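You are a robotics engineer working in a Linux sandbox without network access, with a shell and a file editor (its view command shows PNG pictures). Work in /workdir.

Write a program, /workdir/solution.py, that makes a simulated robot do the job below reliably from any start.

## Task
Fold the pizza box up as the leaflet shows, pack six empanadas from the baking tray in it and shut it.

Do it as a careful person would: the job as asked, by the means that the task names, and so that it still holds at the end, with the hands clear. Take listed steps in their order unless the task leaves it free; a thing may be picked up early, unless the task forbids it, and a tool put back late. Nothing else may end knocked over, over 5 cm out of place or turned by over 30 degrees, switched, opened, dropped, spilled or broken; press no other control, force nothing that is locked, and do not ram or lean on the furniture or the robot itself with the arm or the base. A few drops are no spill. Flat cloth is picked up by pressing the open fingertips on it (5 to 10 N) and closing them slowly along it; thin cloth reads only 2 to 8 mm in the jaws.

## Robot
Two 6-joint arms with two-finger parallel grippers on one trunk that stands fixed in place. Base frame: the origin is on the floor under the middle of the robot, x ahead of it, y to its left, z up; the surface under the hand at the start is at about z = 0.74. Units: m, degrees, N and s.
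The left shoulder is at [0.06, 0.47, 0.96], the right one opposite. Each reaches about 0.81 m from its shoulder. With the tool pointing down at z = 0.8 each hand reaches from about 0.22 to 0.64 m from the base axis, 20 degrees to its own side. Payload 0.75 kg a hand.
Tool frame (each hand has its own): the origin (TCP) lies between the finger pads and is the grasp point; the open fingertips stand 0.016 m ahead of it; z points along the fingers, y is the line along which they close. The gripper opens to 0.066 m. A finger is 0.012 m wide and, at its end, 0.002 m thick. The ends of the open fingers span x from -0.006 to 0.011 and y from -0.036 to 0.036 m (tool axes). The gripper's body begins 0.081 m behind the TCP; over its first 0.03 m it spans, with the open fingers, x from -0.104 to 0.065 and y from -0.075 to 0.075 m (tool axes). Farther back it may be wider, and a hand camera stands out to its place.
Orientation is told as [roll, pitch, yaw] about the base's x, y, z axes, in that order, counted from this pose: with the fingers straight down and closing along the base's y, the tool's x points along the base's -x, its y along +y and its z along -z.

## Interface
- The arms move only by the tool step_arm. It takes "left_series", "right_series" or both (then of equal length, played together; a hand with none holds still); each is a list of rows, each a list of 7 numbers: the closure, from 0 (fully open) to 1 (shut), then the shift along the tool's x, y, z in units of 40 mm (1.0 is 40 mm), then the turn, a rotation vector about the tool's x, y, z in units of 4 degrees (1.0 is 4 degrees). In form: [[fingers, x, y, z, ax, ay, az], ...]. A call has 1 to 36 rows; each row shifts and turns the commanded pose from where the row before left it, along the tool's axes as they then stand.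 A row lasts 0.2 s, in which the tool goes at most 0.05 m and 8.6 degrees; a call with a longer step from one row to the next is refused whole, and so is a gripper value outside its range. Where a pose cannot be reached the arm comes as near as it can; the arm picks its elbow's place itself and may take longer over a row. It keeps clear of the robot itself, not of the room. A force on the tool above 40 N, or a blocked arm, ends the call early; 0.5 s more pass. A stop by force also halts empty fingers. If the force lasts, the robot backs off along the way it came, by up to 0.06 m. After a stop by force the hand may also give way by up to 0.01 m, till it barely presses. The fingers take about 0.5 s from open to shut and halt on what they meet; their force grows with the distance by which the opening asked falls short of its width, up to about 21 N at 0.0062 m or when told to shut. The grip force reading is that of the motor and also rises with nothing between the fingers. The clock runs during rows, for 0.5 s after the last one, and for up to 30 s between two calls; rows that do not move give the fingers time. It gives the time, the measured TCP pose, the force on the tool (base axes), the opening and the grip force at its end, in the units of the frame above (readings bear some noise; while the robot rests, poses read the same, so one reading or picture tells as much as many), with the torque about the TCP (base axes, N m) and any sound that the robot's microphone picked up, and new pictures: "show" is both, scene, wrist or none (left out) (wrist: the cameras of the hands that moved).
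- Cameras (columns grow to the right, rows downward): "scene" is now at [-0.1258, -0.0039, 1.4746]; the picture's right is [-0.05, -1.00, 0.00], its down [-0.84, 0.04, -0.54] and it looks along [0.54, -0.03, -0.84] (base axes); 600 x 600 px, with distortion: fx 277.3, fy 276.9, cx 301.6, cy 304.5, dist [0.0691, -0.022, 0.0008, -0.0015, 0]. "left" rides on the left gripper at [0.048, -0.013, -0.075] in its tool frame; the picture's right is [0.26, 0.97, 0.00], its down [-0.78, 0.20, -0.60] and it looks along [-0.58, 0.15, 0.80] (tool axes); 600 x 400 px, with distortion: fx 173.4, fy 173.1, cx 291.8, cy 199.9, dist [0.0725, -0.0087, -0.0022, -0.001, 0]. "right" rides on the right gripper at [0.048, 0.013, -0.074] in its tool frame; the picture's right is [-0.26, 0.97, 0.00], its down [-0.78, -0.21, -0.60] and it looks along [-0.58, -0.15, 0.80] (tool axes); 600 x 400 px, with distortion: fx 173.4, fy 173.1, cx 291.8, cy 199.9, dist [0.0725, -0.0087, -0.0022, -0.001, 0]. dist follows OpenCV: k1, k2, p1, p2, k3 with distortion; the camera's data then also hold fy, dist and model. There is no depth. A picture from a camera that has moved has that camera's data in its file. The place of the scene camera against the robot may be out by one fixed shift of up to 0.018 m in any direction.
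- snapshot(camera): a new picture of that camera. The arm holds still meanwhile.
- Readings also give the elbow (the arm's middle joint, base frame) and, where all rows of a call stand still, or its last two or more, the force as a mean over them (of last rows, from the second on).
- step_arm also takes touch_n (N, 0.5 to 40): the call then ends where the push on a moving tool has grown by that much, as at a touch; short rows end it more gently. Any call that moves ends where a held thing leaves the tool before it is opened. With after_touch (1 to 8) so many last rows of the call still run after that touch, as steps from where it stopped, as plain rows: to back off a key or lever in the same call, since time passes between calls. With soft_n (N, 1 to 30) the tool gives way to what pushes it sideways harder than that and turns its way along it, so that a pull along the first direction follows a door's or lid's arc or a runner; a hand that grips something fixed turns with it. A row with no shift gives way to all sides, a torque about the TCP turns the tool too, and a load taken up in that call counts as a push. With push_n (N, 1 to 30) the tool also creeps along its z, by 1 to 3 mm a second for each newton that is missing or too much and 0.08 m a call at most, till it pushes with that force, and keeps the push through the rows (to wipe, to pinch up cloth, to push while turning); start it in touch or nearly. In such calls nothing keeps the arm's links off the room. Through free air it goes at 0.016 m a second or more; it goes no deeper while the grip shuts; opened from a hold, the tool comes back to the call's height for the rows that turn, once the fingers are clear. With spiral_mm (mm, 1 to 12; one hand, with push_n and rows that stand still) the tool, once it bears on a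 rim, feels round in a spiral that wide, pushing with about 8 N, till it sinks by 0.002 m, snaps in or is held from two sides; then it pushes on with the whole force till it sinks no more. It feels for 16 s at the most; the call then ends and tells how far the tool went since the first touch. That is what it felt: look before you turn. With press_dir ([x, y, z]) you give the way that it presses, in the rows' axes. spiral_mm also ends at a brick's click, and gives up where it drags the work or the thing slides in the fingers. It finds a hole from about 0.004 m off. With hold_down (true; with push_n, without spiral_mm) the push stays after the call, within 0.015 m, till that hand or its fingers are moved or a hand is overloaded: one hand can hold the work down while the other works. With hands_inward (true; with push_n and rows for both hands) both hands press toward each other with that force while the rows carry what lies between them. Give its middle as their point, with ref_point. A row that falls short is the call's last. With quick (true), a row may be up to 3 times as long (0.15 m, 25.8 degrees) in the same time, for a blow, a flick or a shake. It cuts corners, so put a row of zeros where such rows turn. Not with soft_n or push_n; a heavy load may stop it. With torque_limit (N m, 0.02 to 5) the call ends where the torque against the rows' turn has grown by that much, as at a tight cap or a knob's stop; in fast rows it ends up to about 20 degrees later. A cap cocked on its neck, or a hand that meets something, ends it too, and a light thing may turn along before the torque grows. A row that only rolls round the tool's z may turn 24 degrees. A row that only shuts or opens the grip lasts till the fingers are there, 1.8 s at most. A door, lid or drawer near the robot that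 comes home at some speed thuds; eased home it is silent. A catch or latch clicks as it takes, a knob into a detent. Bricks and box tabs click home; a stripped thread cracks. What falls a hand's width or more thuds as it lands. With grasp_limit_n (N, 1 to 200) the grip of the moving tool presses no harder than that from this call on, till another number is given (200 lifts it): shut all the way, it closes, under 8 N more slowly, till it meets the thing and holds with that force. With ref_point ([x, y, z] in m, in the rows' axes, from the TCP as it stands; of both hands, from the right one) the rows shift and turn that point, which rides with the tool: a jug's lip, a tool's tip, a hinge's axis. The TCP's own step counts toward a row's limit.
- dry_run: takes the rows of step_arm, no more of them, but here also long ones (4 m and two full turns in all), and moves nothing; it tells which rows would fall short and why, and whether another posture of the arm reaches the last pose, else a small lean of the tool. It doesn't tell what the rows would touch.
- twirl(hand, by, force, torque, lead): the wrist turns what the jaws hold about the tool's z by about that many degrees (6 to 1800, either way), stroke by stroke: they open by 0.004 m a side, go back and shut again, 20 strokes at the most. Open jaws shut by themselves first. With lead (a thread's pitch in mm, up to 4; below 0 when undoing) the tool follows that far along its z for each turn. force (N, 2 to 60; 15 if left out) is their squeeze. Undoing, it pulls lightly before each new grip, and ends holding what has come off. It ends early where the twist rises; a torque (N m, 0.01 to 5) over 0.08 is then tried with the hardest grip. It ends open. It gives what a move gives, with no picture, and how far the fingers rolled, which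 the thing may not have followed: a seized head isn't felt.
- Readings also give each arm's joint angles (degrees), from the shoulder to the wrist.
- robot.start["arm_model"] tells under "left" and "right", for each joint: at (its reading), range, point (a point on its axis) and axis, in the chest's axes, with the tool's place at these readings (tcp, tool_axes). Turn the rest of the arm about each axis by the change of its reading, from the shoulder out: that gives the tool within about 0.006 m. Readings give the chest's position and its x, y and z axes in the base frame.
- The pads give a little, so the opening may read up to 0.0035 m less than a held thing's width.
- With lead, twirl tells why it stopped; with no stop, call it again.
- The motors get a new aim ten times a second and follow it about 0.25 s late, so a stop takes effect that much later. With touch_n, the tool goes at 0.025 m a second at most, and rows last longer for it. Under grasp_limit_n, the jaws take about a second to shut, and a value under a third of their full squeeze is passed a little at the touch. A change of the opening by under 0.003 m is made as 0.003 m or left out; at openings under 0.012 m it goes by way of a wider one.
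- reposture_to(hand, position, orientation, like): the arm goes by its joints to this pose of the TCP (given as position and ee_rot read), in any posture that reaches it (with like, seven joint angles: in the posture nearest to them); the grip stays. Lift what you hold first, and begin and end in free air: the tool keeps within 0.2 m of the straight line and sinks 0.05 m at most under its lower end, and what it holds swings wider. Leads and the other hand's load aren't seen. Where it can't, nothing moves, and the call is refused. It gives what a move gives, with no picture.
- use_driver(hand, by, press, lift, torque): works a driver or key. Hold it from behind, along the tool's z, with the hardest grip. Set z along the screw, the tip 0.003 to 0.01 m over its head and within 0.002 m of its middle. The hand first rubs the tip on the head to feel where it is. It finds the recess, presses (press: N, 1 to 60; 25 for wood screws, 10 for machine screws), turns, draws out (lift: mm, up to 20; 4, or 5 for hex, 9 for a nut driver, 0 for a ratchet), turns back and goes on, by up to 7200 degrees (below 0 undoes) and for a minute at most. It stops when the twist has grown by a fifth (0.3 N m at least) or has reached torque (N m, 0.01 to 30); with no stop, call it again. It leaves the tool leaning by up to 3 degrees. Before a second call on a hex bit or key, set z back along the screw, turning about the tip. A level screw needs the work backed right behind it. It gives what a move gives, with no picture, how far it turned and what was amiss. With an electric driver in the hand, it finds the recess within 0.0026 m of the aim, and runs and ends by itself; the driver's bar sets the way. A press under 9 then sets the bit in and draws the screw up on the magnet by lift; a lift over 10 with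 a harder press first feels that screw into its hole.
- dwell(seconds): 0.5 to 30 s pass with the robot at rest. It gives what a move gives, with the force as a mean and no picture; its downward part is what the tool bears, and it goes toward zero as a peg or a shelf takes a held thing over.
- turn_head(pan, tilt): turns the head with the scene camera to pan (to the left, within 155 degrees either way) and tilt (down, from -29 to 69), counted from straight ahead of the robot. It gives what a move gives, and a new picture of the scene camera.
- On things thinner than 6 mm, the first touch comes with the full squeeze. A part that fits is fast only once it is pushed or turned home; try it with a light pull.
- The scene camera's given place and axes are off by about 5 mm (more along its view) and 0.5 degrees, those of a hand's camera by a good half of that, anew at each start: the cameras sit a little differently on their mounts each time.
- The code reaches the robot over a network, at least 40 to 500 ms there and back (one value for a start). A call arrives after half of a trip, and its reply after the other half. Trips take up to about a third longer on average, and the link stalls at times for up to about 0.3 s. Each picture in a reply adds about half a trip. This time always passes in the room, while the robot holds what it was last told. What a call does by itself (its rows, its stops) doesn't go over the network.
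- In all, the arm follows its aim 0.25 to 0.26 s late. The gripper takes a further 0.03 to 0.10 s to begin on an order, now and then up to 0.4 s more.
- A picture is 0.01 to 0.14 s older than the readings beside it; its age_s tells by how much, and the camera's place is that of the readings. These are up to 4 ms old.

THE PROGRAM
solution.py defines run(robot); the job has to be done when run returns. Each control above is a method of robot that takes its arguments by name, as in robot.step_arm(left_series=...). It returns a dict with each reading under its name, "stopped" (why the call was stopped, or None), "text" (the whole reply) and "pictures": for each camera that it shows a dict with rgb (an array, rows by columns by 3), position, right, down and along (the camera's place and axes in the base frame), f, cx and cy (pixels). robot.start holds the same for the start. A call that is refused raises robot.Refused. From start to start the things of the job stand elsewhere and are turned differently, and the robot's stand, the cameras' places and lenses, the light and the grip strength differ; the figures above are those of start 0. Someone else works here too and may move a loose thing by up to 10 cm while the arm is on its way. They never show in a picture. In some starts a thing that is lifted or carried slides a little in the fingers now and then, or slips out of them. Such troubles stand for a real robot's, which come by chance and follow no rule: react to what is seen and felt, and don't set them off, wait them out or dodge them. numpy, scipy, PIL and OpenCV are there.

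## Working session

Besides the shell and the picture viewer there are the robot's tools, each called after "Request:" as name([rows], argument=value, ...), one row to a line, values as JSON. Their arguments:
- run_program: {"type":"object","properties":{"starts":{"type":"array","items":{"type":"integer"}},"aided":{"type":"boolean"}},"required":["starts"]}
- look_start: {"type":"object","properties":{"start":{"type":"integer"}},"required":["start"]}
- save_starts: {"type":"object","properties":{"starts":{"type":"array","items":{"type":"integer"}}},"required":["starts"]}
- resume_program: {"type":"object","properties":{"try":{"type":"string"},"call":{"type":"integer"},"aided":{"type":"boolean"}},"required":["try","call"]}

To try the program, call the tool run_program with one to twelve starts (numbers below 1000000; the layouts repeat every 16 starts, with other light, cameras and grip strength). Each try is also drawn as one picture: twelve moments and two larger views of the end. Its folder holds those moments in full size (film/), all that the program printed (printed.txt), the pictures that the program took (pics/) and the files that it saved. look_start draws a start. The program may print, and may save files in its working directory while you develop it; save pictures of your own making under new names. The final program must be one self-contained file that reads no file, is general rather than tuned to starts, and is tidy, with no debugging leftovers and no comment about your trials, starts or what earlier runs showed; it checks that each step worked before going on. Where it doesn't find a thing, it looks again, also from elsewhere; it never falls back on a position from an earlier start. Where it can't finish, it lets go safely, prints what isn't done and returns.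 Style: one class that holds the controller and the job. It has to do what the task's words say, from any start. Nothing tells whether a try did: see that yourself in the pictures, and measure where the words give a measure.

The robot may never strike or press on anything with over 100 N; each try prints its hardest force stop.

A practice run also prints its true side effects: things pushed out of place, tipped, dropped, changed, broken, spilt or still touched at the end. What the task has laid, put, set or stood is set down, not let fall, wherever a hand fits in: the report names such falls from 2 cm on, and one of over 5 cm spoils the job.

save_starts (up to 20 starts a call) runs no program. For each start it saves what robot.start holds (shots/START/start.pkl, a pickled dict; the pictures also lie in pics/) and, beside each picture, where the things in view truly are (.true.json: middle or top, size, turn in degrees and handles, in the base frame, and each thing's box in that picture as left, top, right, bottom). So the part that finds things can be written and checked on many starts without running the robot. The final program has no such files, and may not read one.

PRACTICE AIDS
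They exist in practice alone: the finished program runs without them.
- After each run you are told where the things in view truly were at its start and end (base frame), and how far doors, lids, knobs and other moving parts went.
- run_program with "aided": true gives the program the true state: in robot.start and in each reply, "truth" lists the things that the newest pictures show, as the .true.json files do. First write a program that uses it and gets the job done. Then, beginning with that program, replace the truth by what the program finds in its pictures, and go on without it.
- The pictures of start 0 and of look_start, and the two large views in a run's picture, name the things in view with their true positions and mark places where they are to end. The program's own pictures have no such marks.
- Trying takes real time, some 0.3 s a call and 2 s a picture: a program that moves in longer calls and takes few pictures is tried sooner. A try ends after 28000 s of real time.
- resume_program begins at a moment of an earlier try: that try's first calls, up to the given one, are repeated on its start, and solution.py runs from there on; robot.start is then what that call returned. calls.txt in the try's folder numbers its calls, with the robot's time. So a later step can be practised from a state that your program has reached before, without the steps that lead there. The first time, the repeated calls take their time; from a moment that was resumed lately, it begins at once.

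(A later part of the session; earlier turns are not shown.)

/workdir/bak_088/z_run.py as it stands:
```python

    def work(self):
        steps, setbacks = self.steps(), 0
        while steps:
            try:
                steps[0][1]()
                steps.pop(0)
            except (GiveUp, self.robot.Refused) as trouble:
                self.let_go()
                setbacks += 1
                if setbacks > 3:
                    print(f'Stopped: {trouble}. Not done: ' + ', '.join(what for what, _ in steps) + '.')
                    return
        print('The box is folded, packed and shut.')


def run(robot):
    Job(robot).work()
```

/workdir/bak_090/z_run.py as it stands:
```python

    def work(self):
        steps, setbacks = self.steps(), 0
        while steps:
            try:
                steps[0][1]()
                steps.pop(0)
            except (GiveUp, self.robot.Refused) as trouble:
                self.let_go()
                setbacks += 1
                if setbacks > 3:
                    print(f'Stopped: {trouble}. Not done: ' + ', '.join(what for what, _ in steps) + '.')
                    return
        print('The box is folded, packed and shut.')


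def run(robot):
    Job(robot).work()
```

Request:
run_program(starts=[33,49,81,97], aided=true)

```text
start 33: the program ran to its end; ended at 380 s after 214 calls; force stops 0; side effects: empanada tray was pushed out of place; picture: runs/099_start33/film.png
truly, at the start (base frame, m): pizza box middle [0.304, -0.234, 0.741], turned 135.0 degrees; empanada middle [0.584, 0.068, 0.757], turned 51.0 degrees; pizza box inside top [0.303, -0.235, 0.743], turned 135.0 degrees; empanada middle [0.588, 0.183, 0.757], turned -138.0 degrees; empanada middle [0.47, 0.058, 0.757], turned 44.0 degrees; empanada middle [0.643, 0.131, 0.757], turned -127.0 degrees; empanada middle [0.529, 0.121, 0.757], turned -130.0 degrees; empanada middle [0.525, 0.006, 0.757], turned -140.0 degrees; pizza box right side middle [0.211, -0.141, 0.741], turned to 0.0 degrees (shut 90.0, open 0.0); pizza box right front ear middle [0.308, -0.044, 0.741], turned to -0.0 degrees (shut 90.0, open 0.0); pizza box front wall middle [0.4, -0.137, 0.741], turned to -0.0 degrees (shut 90.0, open 0.0); pizza box wall top middle [0.42, -0.117, 0.741], turned to 0.0 degrees (shut 90.0, open 0.0); pizza box inner wall middle [0.439, -0.098, 0.741], turned to 0.0 degrees (shut 90.0, open 0.0); pizza box back wall middle [0.207, -0.33, 0.741], turned to -0.0 degrees (shut 90.0, open 0.0); pizza box left side middle [0.397, -0.326, 0.741], turned to 0.0 degrees (shut 90.0, open 0.0); pizza box left front ear middle [0.494, -0.229, 0.741], turned to -0.0 degrees (shut 90.0, open 0.0)
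truly, at the end (base frame, m): pizza box middle [0.304, -0.234, 0.741], turned 135.0 degrees; empanada middle [0.601, 0.238, 0.757], turned -139.0 degrees; pizza box inside top [0.303, -0.235, 0.743], turned 135.0 degrees; empanada middle [0.595, 0.173, 0.757], turned 40.0 degrees; empanada middle [0.473, 0.172, 0.757], turned 40.0 degrees; empanada middle [0.598, 0.29, 0.757], turned -142.0 degrees; empanada middle [0.535, 0.231, 0.757], turned -134.0 degrees; empanada middle [0.525, 0.117, 0.757], turned -144.0 degrees; baking tray middle [0.561, 0.204, 0.746], turned 133.0 degrees; pizza box left back ear middle [0.3, -0.422, 0.741], turned to 0.0 degrees (shut 90.0, open 0.0); pizza box left lid wing middle [0.198, -0.511, 0.741], turned to 0.0 degrees (shut 90.0, open 0.0); box leaflet middle [0.568, -0.423, 0.873], turned -134.0 degrees; pizza box left side middle [0.397, -0.326, 0.741], turned to 0.0 degrees (shut 90.0, open 0.0); pizza box back wall middle [0.207, -0.33, 0.741], turned to -0.0 degrees (shut 90.0, open 0.0); pizza box lid middle [0.115, -0.423, 0.741], turned to 0.0 degrees (shut 90.0, open 0.0); pizza box inner wall middle [0.439, -0.098, 0.741], turned to 0.0 degrees (shut 90.0, open 0.0)
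truly, parts that move: pizza box right side turns from 90 (shut) to 0 (open) degrees: 0 at the start, 0 to 0 on the way, 0 at the end; pizza box right front ear turns from 90 (shut) to 0 (open) degrees: -0 at the start, -0 to -0 on the way, -0 at the end; pizza box front wall turns from 90 (shut) to 0 (open) degrees: -0 at the start, -0 to -0 on the way, -0 at the end; pizza box wall top turns from 90 (shut) to 0 (open) degrees: 0 at the start, 0 to 0 on the way, 0 at the end; pizza box inner wall turns from 90 (shut) to 0 (open) degrees: 0 at the start, 0 to 0 on the way, 0 at the end; pizza box back wall turns from 90 (shut) to 0 (open) degrees: -0 at the start, -0 to -0 on the way, -0 at the end; pizza box left side turns from 90 (shut) to 0 (open) degrees: 0 at the start, 0 to 0 on the way, 0 at the end; pizza box left front ear turns from 90 (shut) to 0 (open) degrees: -0 at the start, -0 to -0 on the way, -0 at the end

start 49: the program ran to its end; ended at 319 s after 220 calls; force stops 0; side effects: empanada tray was pushed out of place; picture: runs/099_start49/film.png
truly, at the start (base frame, m): pizza box middle [0.304, -0.234, 0.741], turned 135.0 degrees; empanada middle [0.584, 0.068, 0.757], turned 51.0 degrees; pizza box inside top [0.303, -0.235, 0.743], turned 135.0 degrees; empanada middle [0.588, 0.183, 0.757], turned -138.0 degrees; empanada middle [0.47, 0.058, 0.757], turned 44.0 degrees; empanada middle [0.643, 0.131, 0.757], turned -127.0 degrees; empanada middle [0.529, 0.121, 0.757], turned -130.0 degrees; empanada middle [0.525, 0.006, 0.757], turned -140.0 degrees; pizza box front wall middle [0.4, -0.137, 0.741], turned to -0.0 degrees (shut 90.0, open 0.0); pizza box right front ear middle [0.308, -0.044, 0.741],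 turned to -0.0 degrees (shut 90.0, open 0.0); pizza box wall top middle [0.42, -0.117, 0.741], turned to 0.0 degrees (shut 90.0, open 0.0); baking tray middle [0.557, 0.095, 0.746], turned 137.0 degrees; pizza box right side middle [0.211, -0.141, 0.741], turned to 0.0 degrees (shut 90.0, open 0.0); pizza box inner wall middle [0.439, -0.098, 0.741], turned to 0.0 degrees (shut 90.0, open 0.0); pizza box left front ear middle [0.494, -0.229, 0.741], turned to -0.0 degrees (shut 90.0, open 0.0); pizza box left side middle [0.397, -0.326, 0.741], turned to 0.0 degrees (shut 90.0, open 0.0)
truly, at the end (base frame, m): pizza box middle [0.304, -0.234, 0.741], turned 135.0 degrees; empanada middle [0.649, 0.253, 0.757], turned -131.0 degrees; pizza box inside top [0.303, -0.235, 0.743], turned 135.0 degrees; empanada middle [0.59, 0.188, 0.757], turned 54.0 degrees; empanada middle [0.504, 0.172, 0.757], turned 44.0 degrees; empanada middle [0.529, 0.124, 0.757], turned -137.0 degrees; empanada middle [0.531, 0.239, 0.757], turned -127.0 degrees; empanada middle [0.587, 0.305, 0.757], turned -136.0 degrees; baking tray middle [0.559, 0.215, 0.746], turned 140.0 degrees; pizza box inner wall middle [0.439, -0.098, 0.741], turned to 0.0 degrees (shut 90.0, open 0.0); pizza box wall top middle [0.42, -0.117, 0.741], turned to 0.0 degrees (shut 90.0, open 0.0); pizza box left back ear middle [0.3, -0.422, 0.741], turned to 0.0 degrees (shut 90.0, open 0.0); pizza box right front ear middle [0.308, -0.044, 0.741], turned to -0.0 degrees (shut 90.0, open 0.0); pizza box left lid wing middle [0.198, -0.511, 0.741], turned to 0.0 degrees (shut 90.0, open 0.0); pizza box front wall middle [0.4, -0.137, 0.741], turned to -0.0 degrees (shut 90.0, open 0.0); box leaflet middle [0.568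, -0.423, 0.873], turned -134.0 degrees
truly, parts that move: pizza box front wall turns from 90 (shut) to 0 (open) degrees: -0 at the start, -0 to -0 on the way, -0 at the end; pizza box right front ear turns from 90 (shut) to 0 (open) degrees: -0 at the start, -0 to -0 on the way, -0 at the end; pizza box wall top turns from 90 (shut) to 0 (open) degrees: 0 at the start, 0 to 0 on the way, 0 at the end; pizza box right side turns from 90 (shut) to 0 (open) degrees: 0 at the start, 0 to 0 on the way, 0 at the end; pizza box inner wall turns from 90 (shut) to 0 (open) degrees: 0 at the start, 0 to 0 on the way, 0 at the end; pizza box left front ear turns from 90 (shut) to 0 (open) degrees: -0 at the start, -0 to -0 on the way, -0 at the end; pizza box left side turns from 90 (shut) to 0 (open) degrees: 0 at the start, 0 to 0 on the way, 0 at the end; pizza box back wall turns from 90 (shut) to 0 (open) degrees: -0 at the start, -0 to -0 on the way, -0 at the end

start 81: the program ran to its end; ended at 320 s after 219 calls; force stops 0; side effects: empanada tray was pushed out of place; picture: runs/099_start81/film.png
truly, at the start (base frame, m): pizza box middle [0.304, -0.234, 0.741], turned 135.0 degrees; empanada middle [0.584, 0.068, 0.757], turned 51.0 degrees; pizza box inside top [0.303, -0.235, 0.743], turned 135.0 degrees; empanada middle [0.588, 0.183, 0.757], turned -138.0 degrees; empanada middle [0.47, 0.058, 0.757], turned 44.0 degrees; empanada middle [0.643, 0.131, 0.757], turned -127.0 degrees; empanada middle [0.529, 0.121, 0.757], turned -130.0 degrees; empanada middle [0.525, 0.006, 0.757], turned -140.0 degrees; pizza box front wall middle [0.4, -0.137, 0.741], turned to -0.0 degrees (shut 90.0, open 0.0); pizza box right front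 ear middle [0.308, -0.044, 0.741], turned to -0.0 degrees (shut 90.0, open 0.0); pizza box wall top middle [0.42, -0.117, 0.741], turned to 0.0 degrees (shut 90.0, open 0.0); pizza box right side middle [0.211, -0.141, 0.741], turned to 0.0 degrees (shut 90.0, open 0.0); pizza box inner wall middle [0.439, -0.098, 0.741], turned to 0.0 degrees (shut 90.0, open 0.0); pizza box left front ear middle [0.494, -0.229, 0.741], turned to -0.0 degrees (shut 90.0, open 0.0); pizza box left side middle [0.397, -0.326, 0.741], turned to 0.0 degrees (shut 90.0, open 0.0); pizza box back wall middle [0.207, -0.33, 0.741], turned to -0.0 degrees (shut 90.0, open 0.0)
truly, at the end (base frame, m): pizza box middle [0.304, -0.234, 0.741], turned 135.0 degrees; empanada middle [0.654, 0.231, 0.757], turned -145.0 degrees; pizza box inside top [0.303, -0.235, 0.743], turned 135.0 degrees; empanada middle [0.588, 0.183, 0.757], turned 46.0 degrees; empanada middle [0.471, 0.18, 0.757], turned 40.0 degrees; empanada middle [0.596, 0.298, 0.757], turned -142.0 degrees; empanada middle [0.533, 0.239, 0.757], turned -134.0 degrees; empanada middle [0.523, 0.125, 0.757], turned -144.0 degrees; baking tray middle [0.559, 0.212, 0.746], turned 133.0 degrees; pizza box left back ear middle [0.3, -0.422, 0.741], turned to 0.0 degrees (shut 90.0, open 0.0); pizza box left lid wing middle [0.198, -0.511, 0.741], turned to 0.0 degrees (shut 90.0, open 0.0); box leaflet middle [0.568, -0.423, 0.873], turned -134.0 degrees; pizza box inner wall middle [0.439, -0.098, 0.741], turned to 0.0 degrees (shut 90.0, open 0.0); pizza box left side middle [0.397, -0.326, 0.741], turned to 0.0 degrees (shut 90.0, open 0.0); pizza box wall top middle [0.42, -0.117, 0.741], turned to 0.0 degrees (shut 90.0, open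 0.0); pizza box back wall middle [0.207, -0.33, 0.741], turned to -0.0 degrees (shut 90.0, open 0.0)
truly, parts that move: pizza box front wall turns from 90 (shut) to 0 (open) degrees: -0 at the start, -0 to -0 on the way, -0 at the end; pizza box right front ear turns from 90 (shut) to 0 (open) degrees: -0 at the start, -0 to -0 on the way, -0 at the end; pizza box wall top turns from 90 (shut) to 0 (open) degrees: 0 at the start, 0 to 0 on the way, 0 at the end; pizza box right side turns from 90 (shut) to 0 (open) degrees: 0 at the start, 0 to 0 on the way, 0 at the end; pizza box inner wall turns from 90 (shut) to 0 (open) degrees: 0 at the start, 0 to 0 on the way, 0 at the end; pizza box left front ear turns from 90 (shut) to 0 (open) degrees: -0 at the start, -0 to -0 on the way, -0 at the end; pizza box left side turns from 90 (shut) to 0 (open) degrees: 0 at the start, 0 to 0 on the way, 0 at the end; pizza box back wall turns from 90 (shut) to 0 (open) degrees: -0 at the start, -0 to -0 on the way, -0 at the end

start 97: the program ran to its end; ended at 356 s after 223 calls; force stops 0; side effects: empanada tray was pushed out of place; empanada5 was dropped, not set down; empanada1 was dropped, not set down; empanada was let fall 6 cm into its place; empanada was let fall 5 cm into its place; picture: runs/099_start97/film.png
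truly, at the start (base frame, m): pizza box middle [0.304, -0.234, 0.741], turned 135.0 degrees; empanada middle [0.584, 0.068, 0.757], turned 51.0 degrees; pizza box inside top [0.303, -0.235, 0.743], turned 135.0 degrees; empanada middle [0.588, 0.183, 0.757], turned -138.0 degrees; empanada middle [0.47, 0.058, 0.757], turned 44.0 degrees; empanada middle [0.643, 0.131, 0.757], turned -127.0 degrees; empanada middle [0.529, 0.121, 0.757], turned -130.0 degrees; empanada middle [0.525, 0.006, 0.757], turned -140.0 degrees; pizza box front wall middle [0.4, -0.137, 0.741], turned to -0.0 degrees (shut 90.0, open 0.0); pizza box right front ear middle [0.308, -0.044, 0.741], turned to -0.0 degrees (shut 90.0, open 0.0); pizza box wall top middle [0.42, -0.117, 0.741], turned to 0.0 degrees (shut 90.0, open 0.0); pizza box right side middle [0.211, -0.141, 0.741], turned to 0.0 degrees (shut 90.0, open 0.0); pizza box inner wall middle [0.439, -0.098, 0.741], turned to 0.0 degrees (shut 90.0, open 0.0); baking tray middle [0.557, 0.095, 0.746], turned 137.0 degrees; pizza box left front ear middle [0.494, -0.229, 0.741], turned to -0.0 degrees (shut 90.0, open 0.0); pizza box left side middle [0.397, -0.326, 0.741], turned to 0.0 degrees (shut 90.0, open 0.0)
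truly, at the end (base frame, m): pizza box middle [0.304, -0.234, 0.741], turned 135.0 degrees; empanada middle [0.597, 0.258, 0.756], turned -157.0 degrees; pizza box inside top [0.303, -0.235, 0.743], turned 135.0 degrees; empanada middle [0.597, 0.173, 0.757], turned 42.0 degrees; empanada middle [0.515, 0.136, 0.757], turned -148.0 degrees; empanada middle [0.603, 0.295, 0.757], turned -142.0 degrees; empanada middle [0.54, 0.236, 0.757], turned -134.0 degrees; empanada middle [0.478, 0.177, 0.757], turned 40.0 degrees; baking tray middle [0.566, 0.208, 0.746], turned 133.0 degrees; pizza box inner wall middle [0.439, -0.098, 0.741], turned to 0.0 degrees (shut 90.0, open 0.0); pizza box wall top middle [0.42, -0.117, 0.741], turned to 0.0 degrees (shut 90.0, open 0.0); pizza box right front ear middle [0.308, -0.044, 0.741], turned to -0.0 degrees (shut 90.0, open 0.0); pizza box left back ear middle [0.3, -0.422, 0.741], turned to 0.0 degrees (shut 90.0, open 0.0); pizza box left lid wing middle [0.198, -0.511, 0.741], turned to 0.0 degrees (shut 90.0, open 0.0); pizza box front wall middle [0.4, -0.137, 0.741], turned to -0.0 degrees (shut 90.0, open 0.0); box leaflet middle [0.568, -0.423, 0.873], turned -134.0 degrees
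truly, parts that move: pizza box front wall turns from 90 (shut) to 0 (open) degrees: -0 at the start, -0 to -0 on the way, -0 at the end; pizza box right front ear turns from 90 (shut) to 0 (open) degrees: -0 at the start, -0 to -0 on the way, -0 at the end; pizza box wall top turns from 90 (shut) to 0 (open) degrees: 0 at the start, 0 to 0 on the way, 0 at the end; pizza box right side turns from 90 (shut) to 0 (open) degrees: 0 at the start, 0 to 0 on the way, 0 at the end; pizza box inner wall turns from 90 (shut) to 0 (open) degrees: 0 at the start, 0 to 0 on the way, 0 at the end; pizza box left front ear turns from 90 (shut) to 0 (open) degrees: -0 at the start, -0 to -0 on the way, -0 at the end; pizza box left side turns from 90 (shut) to 0 (open) degrees: 0 at the start, 0 to 0 on the way, 0 at the end; pizza box back wall turns from 90 (shut) to 0 (open) degrees: -0 at the start, -0 to -0 on the way, -0 at the end
```

```bash
cd /workdir; for s in 33 49 81 97; do echo == $s; sed -n '/^== 0 /,$p' runs/099_start$s/log.txt | grep -v "^find\|tray l\|slid l" | cut -c1-170; done
```

```text
== 33
== 0 t=109.6
   
    got l tip (-88 573 6) err (2 -1 -1) F (8 -3 -0) w37.0/0 g3 tray [0.555      0.215      0.76794487]   emp(644 245) d(-6 10 -0) W32 g20/16/0 
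   held [0.65, 0.235, 0.757] -131.0 -> -133.0 0 w37.0 
    got l tip (-89 574 3) err (-1 2 -4) F (9 -4 2) w36.3/0 g5   emp(646 243) d(-5 11 0) W32 g20/16/0 
   held [0.651, 0.232, 0.757] -133.0 -> -134.0 0 w36.3 
    got l tip (-116 545 9) err (3 -1 2) F (-10 5 2) w36.6/0 g4   emp(602 245) d(-5 12 3) W32 g20/0/0 
   held [0.651, 0.231, 0.757] -134.0 -> -140.0 1 w36.6 
    got l tip (-87 489 8) err (2 -1 2) F (3 -2 2) w37.7/0 g3   emp(586 185) d(-2 9 -0) W32 g8/8/0 
   held [0.588, 0.176, 0.757] 47.0 -> 47.0 0 w37.7 
    got l tip (-91 490 3) err (-2 1 -4) F (-8 5 2) w36.3/0 g5   emp(587 186) d(-2 10 0) W33 g20/0/0 
   held [0.589, 0.176, 0.757] 48.0 -> 48.0 0 w36.3 
    got l tip (-78 495 17) err (8 -3 10) F (18 -11 -0) w32.2/0 g2   emp(590 184) d(-0 10 -0) W33 g20/8/0 
lost  >>['slip']
    got l tip (-125 540 6) err (-1 1 -2) F (-3 2 2) w35.9/0 g5   emp(597 245) d(-7 11 0) W31 g20/0/0 
   held [0.604, 0.234, 0.757] -139.0 -> -139.0 0 w35.9 
== 49
== 0 t=94.8
   
    got l tip (-109 588 8) err (0 2 0) F (-19 8 3) w37.2/0 g4 tray [0.555      0.225      0.85521133]   emp(639 265) d(-6 10 1) W30 g20/16/0 
   held [0.645, 0.255, 0.757] -125.0 -> -126.0 0 w37.2 
    got l tip (-103 587 11) err (4 -1 4) F (-21 8 3) w36.6/0 g5   emp(639 263) d(-6 9 -2) W30 g20/8/0 
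   held [0.645, 0.254, 0.757] -126.0 -> -127.0 0 w36.6 
    got l tip (-106 584 7) err (1 -1 -0) F (12 -6 0) w36.0/0 g5   emp(638 264) d(-5 10 -0) W30 g20/8/0 
   held [0.643, 0.254, 0.757] -127.0 -> -127.0 1 w36.0 
    got l tip (-103 588 6) err (3 0 -1) F (-9 3 1) w38.9/0 g2   emp(642 263) d(-5 10 1) W31 g14/24/0 
   held [0.647, 0.253, 0.757] -127.0 -> -131.0 0 w38.9 
    got l tip (-108 586 2) err (-2 1 -5) F (12 -5 1) w36.0/0 g4   emp(641 265) d(-4 10 -2) W31 g20/8/0 
   held [0.645, 0.255, 0.757] -132.0 -> -132.0 0 w36.0 
    got l tip (-97 501 3) err (-1 0 -4) F (-9 5 2) w37.9/0 g3   emp(588 197) d(-1 7 1) W32 g20/8/0 
   held [0.589, 0.19, 0.757] 54.0 -> 53.0 1 w37.9 
    got l tip (-94 418 4) err (0 2 -3) F (-6 5 3) w36.8/0 g2   emp(531 134) d(-2 10 0) W33 g20/0/0 
   held [0.533, 0.124, 0.757] -137.0 -> -137.0 1 w36.8 
== 81
== 0 t=92.7
   
    got l tip (-96 576 5) err (-0 -0 -2) F (20 -10 -0) w37.1/0 g3 tray [0.555      0.22       0.76794487]   emp(643 248) d(-6 7 -3) W32 g20/16/0 
   held [0.649, 0.241, 0.757] -131.0 -> -133.0 0 w36.9 
    got l tip (-96 577 6) err (-1 0 -1) F (8 -4 -0) w36.7/0 g3   emp(645 248) d(-6 7 -2) W32 g20/16/0 
   held [0.651, 0.241, 0.757] -132.0 -> -135.0 0 w36.7 
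    got l tip (-92 575 3) err (-2 0 -4) F (-9 3 3) w36.7/0 g4   emp(647 244) d(-5 7 -1) W31 g20/16/0 
   held [0.652, 0.237, 0.757] -135.0 -> -136.0 0 w36.7 
    got l tip (-87 579 6) err (1 0 -1) F (22 -11 0) w36.7/0 g3   emp(651 244) d(-5 8 -2) W33 g20/16/0 
   held [0.656, 0.236, 0.757] -135.0 -> -138.0 0 w36.7 
    got l tip (-88 577 3) err (-2 2 -4) F (-1 0 1) w36.1/0 g4   emp(651 240) d(-5 8 -0) W33 g20/16/0 
   held [0.656, 0.232, 0.757] -139.0 -> -142.0 0 w36.1 
    got l tip (-81 578 10) err (4 -1 2) F (12 -5 1) w37.3/0 g3   emp(650 239) d(-6 9 -1) W32 g20/16/0 
   held [0.656, 0.23, 0.757] -141.0 -> -145.0 1 w37.3 
    got l tip (-97 498 8) err (1 1 1) F (-3 2 2) w36.7/0 g3   emp(586 191) d(1 7 -3) W32 g20/0/0 
   held [0.585, 0.184, 0.757] 47.0 -> 46.0 0 w36.7 
== 97
== 0 t=100.5
   
    got l tip (-86 583 13) err (3 0 6) F (-18 8 3) w36.0/0 g2 tray [0.565      0.215      0.75049158]   emp(651 246) d(-5 8 -1) W33 g20/24/0 
   held [0.656, 0.238, 0.757] -131.0 -> -147.0 1 w35.7 
    got l tip (-88 582 3) err (-2 2 -4) F (4 -1 2) w36.0/0 g4   emp(654 245) d(-4 9 1) W34 g20/8/0 
   held [0.658, 0.236, 0.757] -147.0 -> -147.0 2 w35.1 
    got l tip (-81 588 8) err (1 1 1) F (-8 5 2) w36.9/0 g4   emp(661 245) d(-4 9 -1) W33 g20/16/0 
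   held [0.665, 0.236, 0.757] -146.0 -> -149.0 0 w36.9 
    got l tip (-80 586 4) err (-3 1 -4) F (-14 7 5) w36.6/0 g2   emp(663 244) d(-4 9 2) W34 g26/8/0 
   held [0.667, 0.235, 0.757] -149.0 -> -142.0 0 w0.3  >>['slip']
    got l tip (-88 497 6) err (-1 0 -1) F (-0 -0 2) w36.9/0 g2   emp(592 186) d(1 7 -1) W34 g20/0/0 
   held [0.591, 0.179, 0.757] 47.0 -> 46.0 0 w36.3 
    got l tip (-87 497 4) err (-2 3 -3) F (-15 12 3) w37.5/0 g4   emp(595 182) d(-1 5 -3) W34 g20/8/0 
   held [0.596, 0.177, 0.757] 47.0 -> 42.0 0 w37.5 
    got l tip (-95 412 4) err (0 1 -3) F (1 -2 2) w36.3/0 g4   emp(527 130) d(-2 9 -1) W34 g20/0/0 
   held [0.529, 0.121, 0.757] -144.0 -> 42.0 0 w0.0  >>['slip']
```

```bash
cd /workdir && ls src dev && wc -l src/*.py && cat src/h_pack.py
```

```text
dev:
base0.py
base1.py
bundle.py
cal.pkl
core.py
dbg.py
emp.pkl
exp1.py
fitk.py
fitsag.py
fitsag2.py
fitsag3.py
fitw.py
fold.py
geo.py
kin.py
lid.py
mock.py
mock2.py
mont.py
mos2.py
mosaic.py
pnp.pkl
pnp.py
see.py
st.py
sub.py
t.py
t1.py
t10.py
t11.py
t12.py
t13.py
t14.py
t15.py
t16.py
t17.py
t2.py
t2x.py
t3.py
t4.py
t5.py
t6.py
t7.py
t8.py
t9.py
t_hoist.py
t_multi.py
t_old1.py
t_retry.py
t_roll.py
t_shut.py
t_sight.py
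t_sight2.py
top.py
two.py

src:
a_head.py
b_see.py
c_core.py
d_look.py
e_fold.py
f_walls.py
g_lid.py
h_pack.py
h_room.py
i_job.py
z_run.py
  144 src/a_head.py
  359 src/b_see.py
  166 src/c_core.py
   98 src/d_look.py
  234 src/e_fold.py
  210 src/f_walls.py
  100 src/g_lid.py
   72 src/h_pack.py
  104 src/h_room.py
  178 src/i_job.py
   21 src/z_run.py
 1686 total

    # ---- the empanadas
    def stock(self, h, name):
        """The empanadas in sight outside the box, those astray in it, and how many cover a part of its floor."""
        (c, B), mask = self.box(), crust(self.view(name), self.x)
        seen = [(e, ((e[0] - c) @ B)[:2]) for e in pastries(mask) if np.linalg.norm((e[0] - shoulder(h))[:2]) < 0.72]
        outside = [e for e, p in seen if max(abs(p)) > 0.105 and np.linalg.norm(p) < 0.6]
        astray = [e for e, p in seen if max(abs(p) + 0.03 * abs(np.cross(Z, e[1]) @ B)[:2]) < 0.1
                  and all(np.linalg.norm(p - slot[:2]) > 0.025 for slot in SLOTS if slot not in self.slots)]
        dough = (np.argwhere(mask) * CELL + AREA[:, 0] - c[:2]) @ B[:2, :2]
        return outside, astray, lambda middle, half: (abs(dough - middle) < half).all(1).sum() * CELL ** 2 / 0.00207

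    def take(self, h, place, along, width, lean, misses):
        """Grips an empanada softly across its width; gives the tool point that stands for its foot, or None."""
        def pose(z):
            out = place - shoulder(h)
            length = along if along @ out > 0 else -along
            side = 1 if np.cross(Z, length) @ out > 0 else -1
            for more, twist, b in GRIPS:
                u, a = rot(Z, side * twist) @ length, lean + more
                p, R = at(place + Z * (self.x[3] + 0.0095 + np.sin(np.radians([a, b])) @ [0.007, 0.026]),
                          rot(u, side * b) @ rot(np.cross(u, Z), a) @ tool(-Z, np.cross(Z, u)), Z * 0.012)
                if reachable(h, (p, R)) and reachable(h, (p + Z * 0.12, R)):
                    self.note('g%d/%d/%d' % (a, twist, b) if z == 0.035 else '')
                    return p + Z * z, R
            raise GiveUp('an empanada is out of reach')
        for k in range(5):
            self.over(h, pose(0.07), 0.87, WIDE)
            near = [e for e in pastries(crust(self.view(h), self.x)) if np.linalg.norm(e[0] - place) < 0.04]
            if not near:
                return None
            old, (place, along, width) = place, min(near, key=lambda e: np.linalg.norm(e[0] - place))
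            if k and np.linalg.norm(place - old) < 0.005:
                break
        self.spotted(place, along)
        # One that has fallen may stand on its edge or lie against the tray's rim, and is taken higher up.
        on_edge = width < 0.029
        jaws, up = (0.05, 0.01) if on_edge and misses % 3 < 2 else (0.058, 0.005 * (misses % 3 == 2))
        if np.linalg.norm(place - self.spot(0, 0, 0)) < 0.11:
            jaws = 0.05
        self.note('W%.0f' % (width * 1000))
        self.go(h, pose(0.035), jaws=jaws)
        self.settle(h, tries=2)
        self.go(h, pose(up), step=0.012)
        self.settle(h, tries=1)
        self.grip(h, 0, grasp_limit_n=4)
        self.show('got', h)
        foot = (place + Z * (self.x[3] + 0.004) - self.pose(h)[0]) @ self.pose(h)[1]
        if (0.016 if on_edge else 0.028) < self.width(h) < 0.047:
            self.taken = h, pose(up)
        else:
            self.grip(h, max(jaws, self.width(h) + 0.005))
        self.rise(h, 0.83)
        return foot if self.jaws[h] < 0.015 < self.width(h) else None

    def put(self, h, foot, x, y, lean):
        """Sets the held empanada down in the box, lengthwise; tells whether it was still in the fingers."""
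        def pose(z):
            u = self.box()[1] @ -Y
            return at(self.spot(x, y, z + CARD), rot(np.cross(u, Z), lean) @ tool(-Z, np.cross(Z, u)), foot)
        self.hover(h, lambda: pose(0.07), z=0.83, jaws=None)
        if self.width(h) < 0.015:
            return False
        self.go(h, pose(0.02))
        self.settle(h, tries=1)
        self.go(h, pose(0), step=0.008)
        self.settle(h, tries=1)
        self.show('set', h)
        self.grip(h, min(WIDE, self.width(h) + 0.013))
        self.taken = None
        self.rise(h, 0.84)
        return True
```

```bash
cd /workdir && cat mk.sh && cat src/z_run.py && cat src/y*.py
```

```text
#!/bin/bash
# usage: mk.sh [test file [run mark]]
cd /workdir; cat src/[a-y]_*.py > solution.py
if [ -z "$1" ]; then sed -i -E '/^ *self\.(show|note|trail|probe|spotted)\(/d' solution.py; cat src/z_run.py >> solution.py; else cat dev/dbg.py >> solution.py
if [ -n "$2" ]; then python3 - "$2" "$3" <<'P'
import json,sys,re,glob,pickle
d=glob.glob('/workdir/runs/%s'%sys.argv[1])[0]; m=sys.argv[2]
if m[0]=='L':
    f=open(d+'/looks.pkl','rb')
    for _ in range(int(m[1:])+1): L=pickle.load(f)
    st=dict(x=L['x'].tolist(),gauge=L['gauge'].tolist()); t=L.get('time',0)
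else: st=json.load(open(d+'/states.json'))[m]; t=st.pop('time')
open('/workdir/solution.py','a').write('STATE=%r\n'%st)
print(d,t,[l[:60] for l in open(d+'/calls.txt') if l.split()[1:2]==['%.1f'%t]])
P
fi; cat $1 >> solution.py; fi
python3 -c "import ast;ast.parse(open('/workdir/solution.py').read())"

    def work(self):
        """Takes the steps in their order; after a setback it lets go and takes that step up again."""
        steps, setbacks = self.steps(), 0
        while steps and setbacks < 6:
            what, step = steps[0]
            try:
                step()
            except (GiveUp, self.robot.Refused, ValueError, TypeError) as trouble:
                print(f'Could not {what}: {trouble}.')
                self.let_go()
                setbacks += 1
            else:
                print(f'Done at {self.now["time"]:.0f} s: {what}.')
                steps.pop(0)
        if steps:
            print('Not done: ' + ', '.join(what for what, _ in steps) + '.')


def run(robot):
    Job(robot).work()cat: 'src/y*.py': No such file or directory
```

```bash
cd /workdir && cat src/a_head.py src/c_core.py src/d_look.py
```

```text
"""Folds a pizza box from its flat blank, packs six empanadas in it and shuts it.

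The box is a model of hinged panels that is fitted to the edges in the pictures, together with the errors of the
joints and cameras. The arms are soft, so each command is set off by what the joints will give under its load.
"""
import re
import cv2
import numpy as np
from scipy.spatial.transform import Rotation as Rot

X, Y, Z = np.eye(3)
DOWN = np.diag([-1.0, 1.0, -1.0])
SIDE = {'left': -1, 'right': 1}
UPPER = np.array([0.06, 0.0, 0.3])
FORE, HAND = 0.3, 0.1996
FLANGE = np.array([[0, 0, 1], [0, 1, 0], [-1, 0, 0.0]])
GIVE = np.radians([0.5, 0.27, 0.22, 0.5, 0.42, 2.0])
PLAY = np.radians([0.24, 0.2, 0.34, 0.16, 0.15, 0.2])
LOWEST, HIGHEST = np.radians([[-170, -100, -74, -170, 12, -170], [170, 66, 84, 170, 122, 170]])
WIDE = 0.066
TABLE = 0.74
CARD = 0.003
# The empanadas' places in the box, and the hand's lean at each.
SLOTS = [(x, y, lean) for y, lean in ((-0.045, 20), (0.035, 8)) for x in (0.056, 0, -0.054)]
# Ways to grip an empanada, the surest first: more lean along it, a twist against it, and a lean across it.
GRIPS = sorted(((a, twist, b) for a in (0, -10, 6, 12, 18, 24) for twist in (0, 8, 16, 24) for b in (0, 4, 8, 12, 16)),
               key=lambda grip: abs(grip[0]) + 0.7 * grip[1] + 5 * grip[2])


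def unit(v):
    v = np.array(v, float)
    return v / np.linalg.norm(v)


def rot(axis, deg):
    return Rot.from_rotvec(unit(axis) * np.radians(deg)).as_matrix()


def spin(k, a):
    c, s = np.cos(a), np.sin(a)
    M = np.eye(3)
    i, j = (k + 1) % 3, (k + 2) % 3
    M[i, i] = M[j, j] = c
    M[j, i], M[i, j] = s, -s
    return M


def shoulder(h):
    return np.array([0.06, -0.47 * SIDE[h], 0.96])


def frames(h, q):
    S = shoulder(h)
    A = spin(2, q[0])
    B = A @ spin(1, q[1])
    C = B @ spin(1, q[2])
    D = C @ spin(0, q[3])
    F = D @ spin(1, q[4])
    E = S + B @ UPPER
    W = E + C[:, 0] * FORE
    axes = np.array([A[:, 2], A[:, 1], B[:, 1], C[:, 0], D[:, 1], F[:, 0]])
    return W + F[:, 0] * HAND, F @ spin(0, q[5]) @ FLANGE, np.array([S, S, E, W, W, W]), axes


def fk(h, q):
    return frames(h, q)[:2]


def ik(h, p, R):
    d = p - R[:, 2] * HAND - shoulder(h)
    r, far, a = np.hypot(d[0], d[1]), np.linalg.norm(d), np.linalg.norm(UPPER)
    if far > a + FORE - 1e-4:
        return None
    rise = np.arctan2(d[2], r) + np.arccos((a * a + far * far - FORE ** 2) / (2 * a * far))
    q0, q1 = np.arctan2(d[1], d[0]), np.arctan2(UPPER[2], UPPER[0]) - rise
    q2 = -np.arctan2(d[2] - a * np.sin(rise), r - a * np.cos(rise)) - q1
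    M = (spin(2, q0) @ spin(1, q1 + q2)).T @ R @ FLANGE.T
    return np.array([q0, q1, q2, np.arctan2(M[1, 0], -M[2, 0]), np.arccos(np.clip(M[0, 0], -1, 1)),
                     np.arctan2(M[0, 1], M[0, 2])])


def reachable(h, pose):
    q = ik(h, *pose)
    return q is not None and bool(((LOWEST < q) & (q < HIGHEST)).all())


def nearest(h, pose):
    """That pose, drawn toward the middle of the arm's reach as far as it needs to be."""
    middle = np.array([0.38, -0.25 * SIDE[h], pose[0][2]])
    poses = ((pose[0] + (middle - pose[0]) * f, pose[1]) for f in np.arange(0, 1, 0.025))
    return next((p for p in poses if reachable(h, p) and p[0][0] > 0.22), pose)


def yielding(h, q, load=None):
    """How far the joints give way under the arm's weight and a load (force, tool point)."""
    P, R, pts, axes = frames(h, q)
    lever = lambda at, force: (np.cross(at - pts, force) * axes).sum(1)
    w, p = lever(pts[3], -Z), lever(P, -Z)
    give = np.radians([0, 2.1 * w[1] + 0.5 * p[1], 0.5 * w[2] + 0.6 * p[2], 2 * p[3], 0.1 + 1.5 * p[4], 0])
    return give if load is None else give + GIVE * lever(P + R @ load[1], load[0])


def between(a, b, step, turn, n=1):
    rv = Rot.from_matrix(a[1].T @ b[1]).as_rotvec()
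    n = int(np.ceil(max(n, np.linalg.norm(b[0] - a[0]) / step, np.degrees(np.linalg.norm(rv)) / turn) - 1e-6))
    return [(a[0] + (b[0] - a[0]) * t, a[1] @ Rot.from_rotvec(rv * t).as_matrix()) for t in np.arange(1, n + 1) / n]


def tip(side=0, width=0.0):
    """The end of one finger's pad (side 1 or -1) or the point between them, in the tool frame."""
    return np.array([0.0025, side * width / 2, 0.016])


def at(point, R, t=tip()):
    """The pose that puts the tool point t at this place."""
    return np.array(point, float) - R @ t, R


def tool(z, y):
    z = unit(z)
    y = unit(y - z * (y @ z))
    return np.c_[np.cross(y, z), y, z]


def leaning(h, p, least=0):
    """The hand's natural posture at a place: fingers down, leaning outward as far as the reach needs."""
    v = (p - shoulder(h)) * [1, 1, 0]
    a = max(np.radians(least), np.arcsin(np.clip((np.linalg.norm(v) - 0.535) / 0.2156, 0, 0.75)))
    return tool(unit(v) * np.sin(a) - Z * np.cos(a), np.cross(Z, v))


def rim(length, d, angle, lean):
    """A raised panel's edge from a fingertip that stands d inside its crease: across the jaws, and up the finger."""
    a, b = np.radians([angle, lean])
    u, v = d + length * np.cos(a) + CARD / 2 * np.sin(a), length * np.sin(a) - CARD / 2 * (1 + np.cos(a))
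    return u * np.cos(b) + v * np.sin(b), v * np.cos(b) - u * np.sin(b)


def span(length, d, angle, lean):
    """The opening at which the other finger then holds the panel at that angle."""
    if angle <= lean + 90:
        return rim(length, d, angle, lean)[0]
    a, b = np.radians([angle, lean])
    return (d * np.sin(a) + CARD / 2 * (1 + np.cos(a))) / np.sin(a - b)


class GiveUp(Exception):
    pass


class Job:
    def __init__(self, robot):
        self.robot, self.now = robot, robot.start
        self.x = np.r_[0.42, -0.1, np.zeros(64)]
        self.jaws = {h: self.now[h + '_opening'] for h in SIDE}
        self.cmd = {h: self.read(h) for h in SIDE}
        self.aim, self.way, self.bias, self.load, self.places = {}, {}, {}, {}, {}
        self.casts = {name: [] for name in MOUNT}
        self.pinched = self.taken = self.why = None
        self.adrift = set(SIDE)
        self.clicks = self.share = 0
        self.slots = list(SLOTS)
        for h in SIDE:
            self.resync(h)

    # ---- arms
    def read(self, h):
        return (np.array(self.now[h + '_position']),
                Rot.from_euler('xyz', self.now[h + '_ee_rot'], degrees=True).as_matrix() @ DOWN)

    def joints(self, h):
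        a, s = np.radians(self.now[h + '_joint angles']), SIDE[h]
        q = ik(h, *self.read(h))
        if q is None:
            q = np.array([s * a[0], a[1], a[3] - np.pi / 2, s * a[4], a[5], s * a[6]])
        return q + self.x[OFFSET[h]]

    def pose(self, h):
        return fk(h, self.joints(h))

    def point(self, h, t):
        p, R = self.pose(h)
        return p + R @ t

    def width(self, h):
        return self.now[h + '_opening']

    def force(self, h):
        return np.array(self.now[h + '_wrist_force'])

    def resync(self, h):
        q = self.joints(h)
        give, asked = yielding(h, q), ik(h, *self.cmd[h])
        self.aim[h], self.bias[h], self.load[h] = fk(h, q), np.zeros(6), (np.zeros(3), tip())
        self.way[h] = np.zeros(6) if asked is None else np.clip(
            (asked + self.x[OFFSET[h]] + give - q) / (PLAY + 0.4 * abs(give)), -1, 1)

    def reposture(self, h, p, R):
        q, s = ik(h, np.array(p, float), R) - self.x[OFFSET[h]], SIDE[h]
        p, R = fk(h, q)
        like = np.degrees([s * q[0], q[1], 0, q[2] + np.pi / 2, s * q[3], q[4], s * q[5]])
        self.now = self.robot.reposture_to(hand=h, position=p.tolist(), like=like.tolist(),
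                                           orientation=Rot.from_matrix(R @ DOWN).as_euler('xyz', degrees=True).tolist())
        self.cmd[h] = p, R
        self.adrift.discard(h)
        self.resync(h)

    def lay(self, h, poses, jaws=None, load=None, step=0.025, turn=6, rows=1):
        """Commanded poses and openings that bring the soft arm through the poses, bearing the load at the last."""
        path, last = [], self.aim[h]
        jaws = np.broadcast_to(self.jaws[h] if jaws is None else jaws, len(poses))
        ramp, width = np.ndim(jaws.base) > 0, self.jaws[h]
        for pose, w in zip(poses, jaws):
            part = between(last, pose, step, turn, rows)
            path += zip(part, np.linspace(width if ramp else w, w, len(part) + 1)[1:])
            last, width = pose, w
        load, old = load or (np.zeros(3), self.load[h][1]), self.load[h]
        plan, q0, cmd = [], ik(h, *self.aim[h]), self.cmd[h]
        for i, (pose, w) in enumerate(path):
            q, f = ik(h, *pose), (i + 1) / len(path)
            if q is None:
                raise GiveUp('a place is out of reach')
            self.way[h], q0 = np.clip(self.way[h] + (q - q0) / np.radians(0.25), -1, 1), q
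            give = yielding(h, q, (old[0] + (load[0] - old[0]) * f, old[1] + (load[1] - old[1]) * f))
            nxt = fk(h, q - self.x[OFFSET[h]] - give + (PLAY + 0.4 * abs(give)) * self.way[h] + self.bias[h])
            plan += [(c, w) for c in between(cmd, nxt, 0.048, 8.4)]
            cmd = nxt
        self.aim[h], self.load[h] = last, load
        return plan

    def play(self, plans, **options):
        n = max(map(len, plans.values()))
        for i in range(0, n, 36):
            series, past = {}, {}
            for h, plan in plans.items():
                (p, R), rows = self.cmd[h], []
                past[h] = [(self.cmd[h], self.jaws[h])] + (plan + [plan[-1]] * n)[i:min(n, i + 36)]
                for (p2, R2), w in past[h][1:]:
                    turn = np.degrees(Rot.from_matrix(R.T @ R2).as_rotvec())
                    rows.append(np.r_[np.clip(1 - w / WIDE, 0, 1), R.T @ (p2 - p) / 0.04, turn / 4].tolist())
                    p, R = p2, R2
                series[h + '_series'], (self.cmd[h], self.jaws[h]) = rows, past[h][-1]
            self.now = self.robot.step_arm(**series, **options)
            self.clicks += sum(line.count('click') for line in self.now['text'].split('\n') if 'heard' in line)
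            self.adrift |= {h for h in SIDE if np.linalg.norm(self.force(h)) > 38.5}
            why = self.now['stopped']
            if why:
                row = re.search(r'row (\d+)', why)
                for h in plans:
                    self.jaws[h] = past[h][min(int(row[1]), len(past[h]) - 1) if row else 1][1]
                self.halted(plans)
                self.why = why
                return False
        return True

    def halted(self, moved):
        """A stop sets both arms' commands to about where they are: a hand that only pressed has to press again."""
        pressing = {h: (self.aim[h], self.load[h]) for h in SIDE if h not in moved and self.load[h][0].any()}
        for h in SIDE:
            self.cmd[h] = self.read(h)
            self.adrift.add(h)
            self.resync(h)
        for h, (pose, load) in pressing.items():
            self.go(h, pose, load=load, rows=2)

    def go(self, h, *poses, jaws=None, load=None, step=0.025, turn=6, rows=1, **options):
        return self.play({h: self.lay(h, poses, jaws, load, step, turn, rows)}, **options)

    def grip(self, h, width, **options):
        return self.play({h: [(self.cmd[h], width)]}, **options)

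    def settle(self, h, within=0.001, tries=3):
        """Takes out what the joints' friction has left between the pose aimed at and the one read."""
        for _ in range(tries):
            if np.linalg.norm(self.aim[h][0] - self.pose(h)[0]) < within:
                return
            error = ik(h, *self.aim[h]) - self.joints(h)
            large = abs(error) > np.radians([0.08, 0.08, 0.1, 0.2, 0.2, 0.4])
            self.bias[h] += np.where(large, 0.8 * error, 0)
            self.way[h] = np.where(large, np.sign(error), self.way[h])
            self.go(h, self.aim[h], load=self.load[h])

    def travel(self, h, pose, jaws=None):
        """A move through free air, joint by joint."""
        if not reachable(h, pose):
            raise GiveUp('a place is out of reach')
        if h in self.adrift:
            self.reposture(h, *self.aim[h])
        a, b = ik(h, *self.aim[h]), ik(h, *pose)
        n = int(abs(b - a).max() / 0.11) + 1
        self.go(h, *[fk(h, a + (b - a) * (k + 1) / n) for k in range(n)], jaws=jaws, step=0.045, turn=8.2)

    def rise(self, h, z=0.86):
        p, R = self.aim[h]
        if p[2] < z - 0.005:
            self.go(h, (p + Z * 0.004, R), nearest(h, (np.r_[p[:2], z], R)))

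    def over(self, h, pose, z=0.86, jaws=None):
        """Goes to a pose by way of the height z, unless it is close by."""
        p, R = pose
        if np.linalg.norm((p - self.aim[h][0])[:2]) > 0.035 or np.trace(R.T @ self.aim[h][1]) < 2.5 or h in self.adrift:
            self.rise(h, z)
            self.travel(h, nearest(h, (np.r_[p[:2], max(z, p[2])], R)), jaws)
        self.go(h, pose, jaws=jaws)

    def park(self, h):
        rest = np.array([0.33, -0.53 * SIDE[h], 1.0])
        if h in self.adrift or np.linalg.norm(self.aim[h][0] - rest) > 0.002:
            self.rise(h, 0.88)
            self.travel(h, (rest, DOWN), WIDE)

    # ---- seeing
    def view(self, name):
        self.now = {**self.now, **self.robot.snapshot(camera=name)}
        shot = name, self.now['pictures'][name], self.read(name) if name in SIDE else None
        if len(self.casts[name]) < 5:
            self.casts[name].append(colour_cast(prepare(*shot), self.x))
        return prepare(*shot, np.median(self.casts[name]))

    def box(self):
        return np.r_[self.x[:2], TABLE + self.x[3]], spin(2, self.x[2])

    def spot(self, x, y, z):
        c, B = self.box()
        return c + B @ [x, y, z]

    def angle(self, name):
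        return np.degrees(self.x[ANGLE[name]])

    def survey(self):
        """Finds the blank, then uses it as a target to learn the errors of the joints and cameras."""
        for h in SIDE:
            self.park(h)
        spread = np.zeros(66)
        spread[3], spread[MOUNT['scene']] = 0.001, [0.012] * 3 + [0.01] * 3
        for h in SIDE:
            spread[OFFSET[h]], spread[MOUNT[h]] = np.radians([1.4, 0.8, 0.8, 2.5, 2.5, 2.5]), [0.003] * 3 + [0.004] * 3
        cov = self.anchor(np.diag(spread ** 2))
        leaflet, middle = self.find('leaflet'), np.r_[np.clip(self.x[:2], (0.38, -0.15), (0.48, 0)), TABLE]
        for h in ('right', 'left'):
            good = 0
            for x, y, z, out, aside, yaw in VIEWS[h]:
                p = middle + [x, y, z]
                R = tool(-Z, np.cross(Z, p - shoulder(h)))
                R = rot(-R[:, 0], aside) @ rot(R[:, 1], -out) @ rot(Z, yaw) @ R
                if not reachable(h, (p, R)) or min(before(leaflet, p), before(leaflet, p - R[:, 2] * 0.13) - 0.06) < 0.06:
                    continue
                self.travel(h, (p, R))
                guess, known, share = match([self.view(h)], self.x, cov)
                if share > 0.5:
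                    self.x, cov, good = guess, known, good + 1
                else:
                    cov = self.anchor(cov)
            self.resync(h)
            self.park(h)
            if good < 5:
                raise GiveUp(f'the {h} hand camera does not show the blank well enough')
        scene, spread[:42] = self.view('scene'), 0
        for _ in range(2):
            guess, _, share = match([scene], self.x, np.diag(spread ** 2))
            if share > 0.5 and np.linalg.norm((guess - self.x)[MOUNT['scene']][:3]) < 0.03:
                self.x = guess

    def anchor(self, cov):
        """Finds the blank afresh with the head, keeping what is known of the robot."""
        cov = cov.copy()
        cov[:3], cov[:, :3] = 0, 0
        cov[:3, :3] = np.diag([0.015, 0.015, 0.05]) ** 2
        for pan in (0, -25, 25, 0):
            self.robot.turn_head(pan=pan, tilt=55)
            scene = self.view('scene')
            guess, known, share = match([scene], locate(scene, self.x, np.radians(np.arange(-180, 180, 4))), cov)
            if share > 0.4:
                self.x = guess
                return known
        raise GiveUp('the blank is not in sight')

    def look(self, *hands, guesses=()):
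        """Measures the box anew; guesses tell how the creases that have been worked on may now stand."""
        views = [self.view(name) for name in ('scene',) + hands]
        cov = np.diag(np.r_[0.012, 0.012, 0.04, 0, np.where(abs(self.x[4:18]) > 0.1, 0.03, 0), np.zeros(48)] ** 2)
        guess, _, share = match(views, self.x, cov, guesses)
        if share < 0.5:
            start = locate(views[0], self.x, self.x[2] + np.radians(np.arange(-48, 49, 3)))
            guess, _, share = max((guess, _, share), match(views, start, cov, guesses), key=lambda m: m[2])
        if share > 0.33:
            self.x = guess
        self.share = share
        return share > 0.33

    def expect(self, name, angle, low, high):
        """Notes where a crease should now stand, and gives guesses over the range in which it may."""
        self.x[ANGLE[name]] = np.radians(angle)
        return [{name: a} for a in np.linspace(low, high, int((high - low) / 9) + 2)]

    def hover(self, h, place, guesses=(), z=0.86, jaws=WIDE):
        """Brings a hand to a pose that goes with the box, looks from there, and follows if the box has gone."""
        for _ in range(4):
            pose = place()
            self.over(h, nearest(h, pose), z, jaws)
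            if not self.look(h, guesses=guesses):
                self.rise(h, 0.94)
                if not self.look(h, guesses=guesses):
                    self.park(h)
                    self.look(h, guesses=guesses)
            elif np.linalg.norm(place()[0] - pose[0]) < 0.04:
                return
        raise GiveUp('the box is not where it should be')
```

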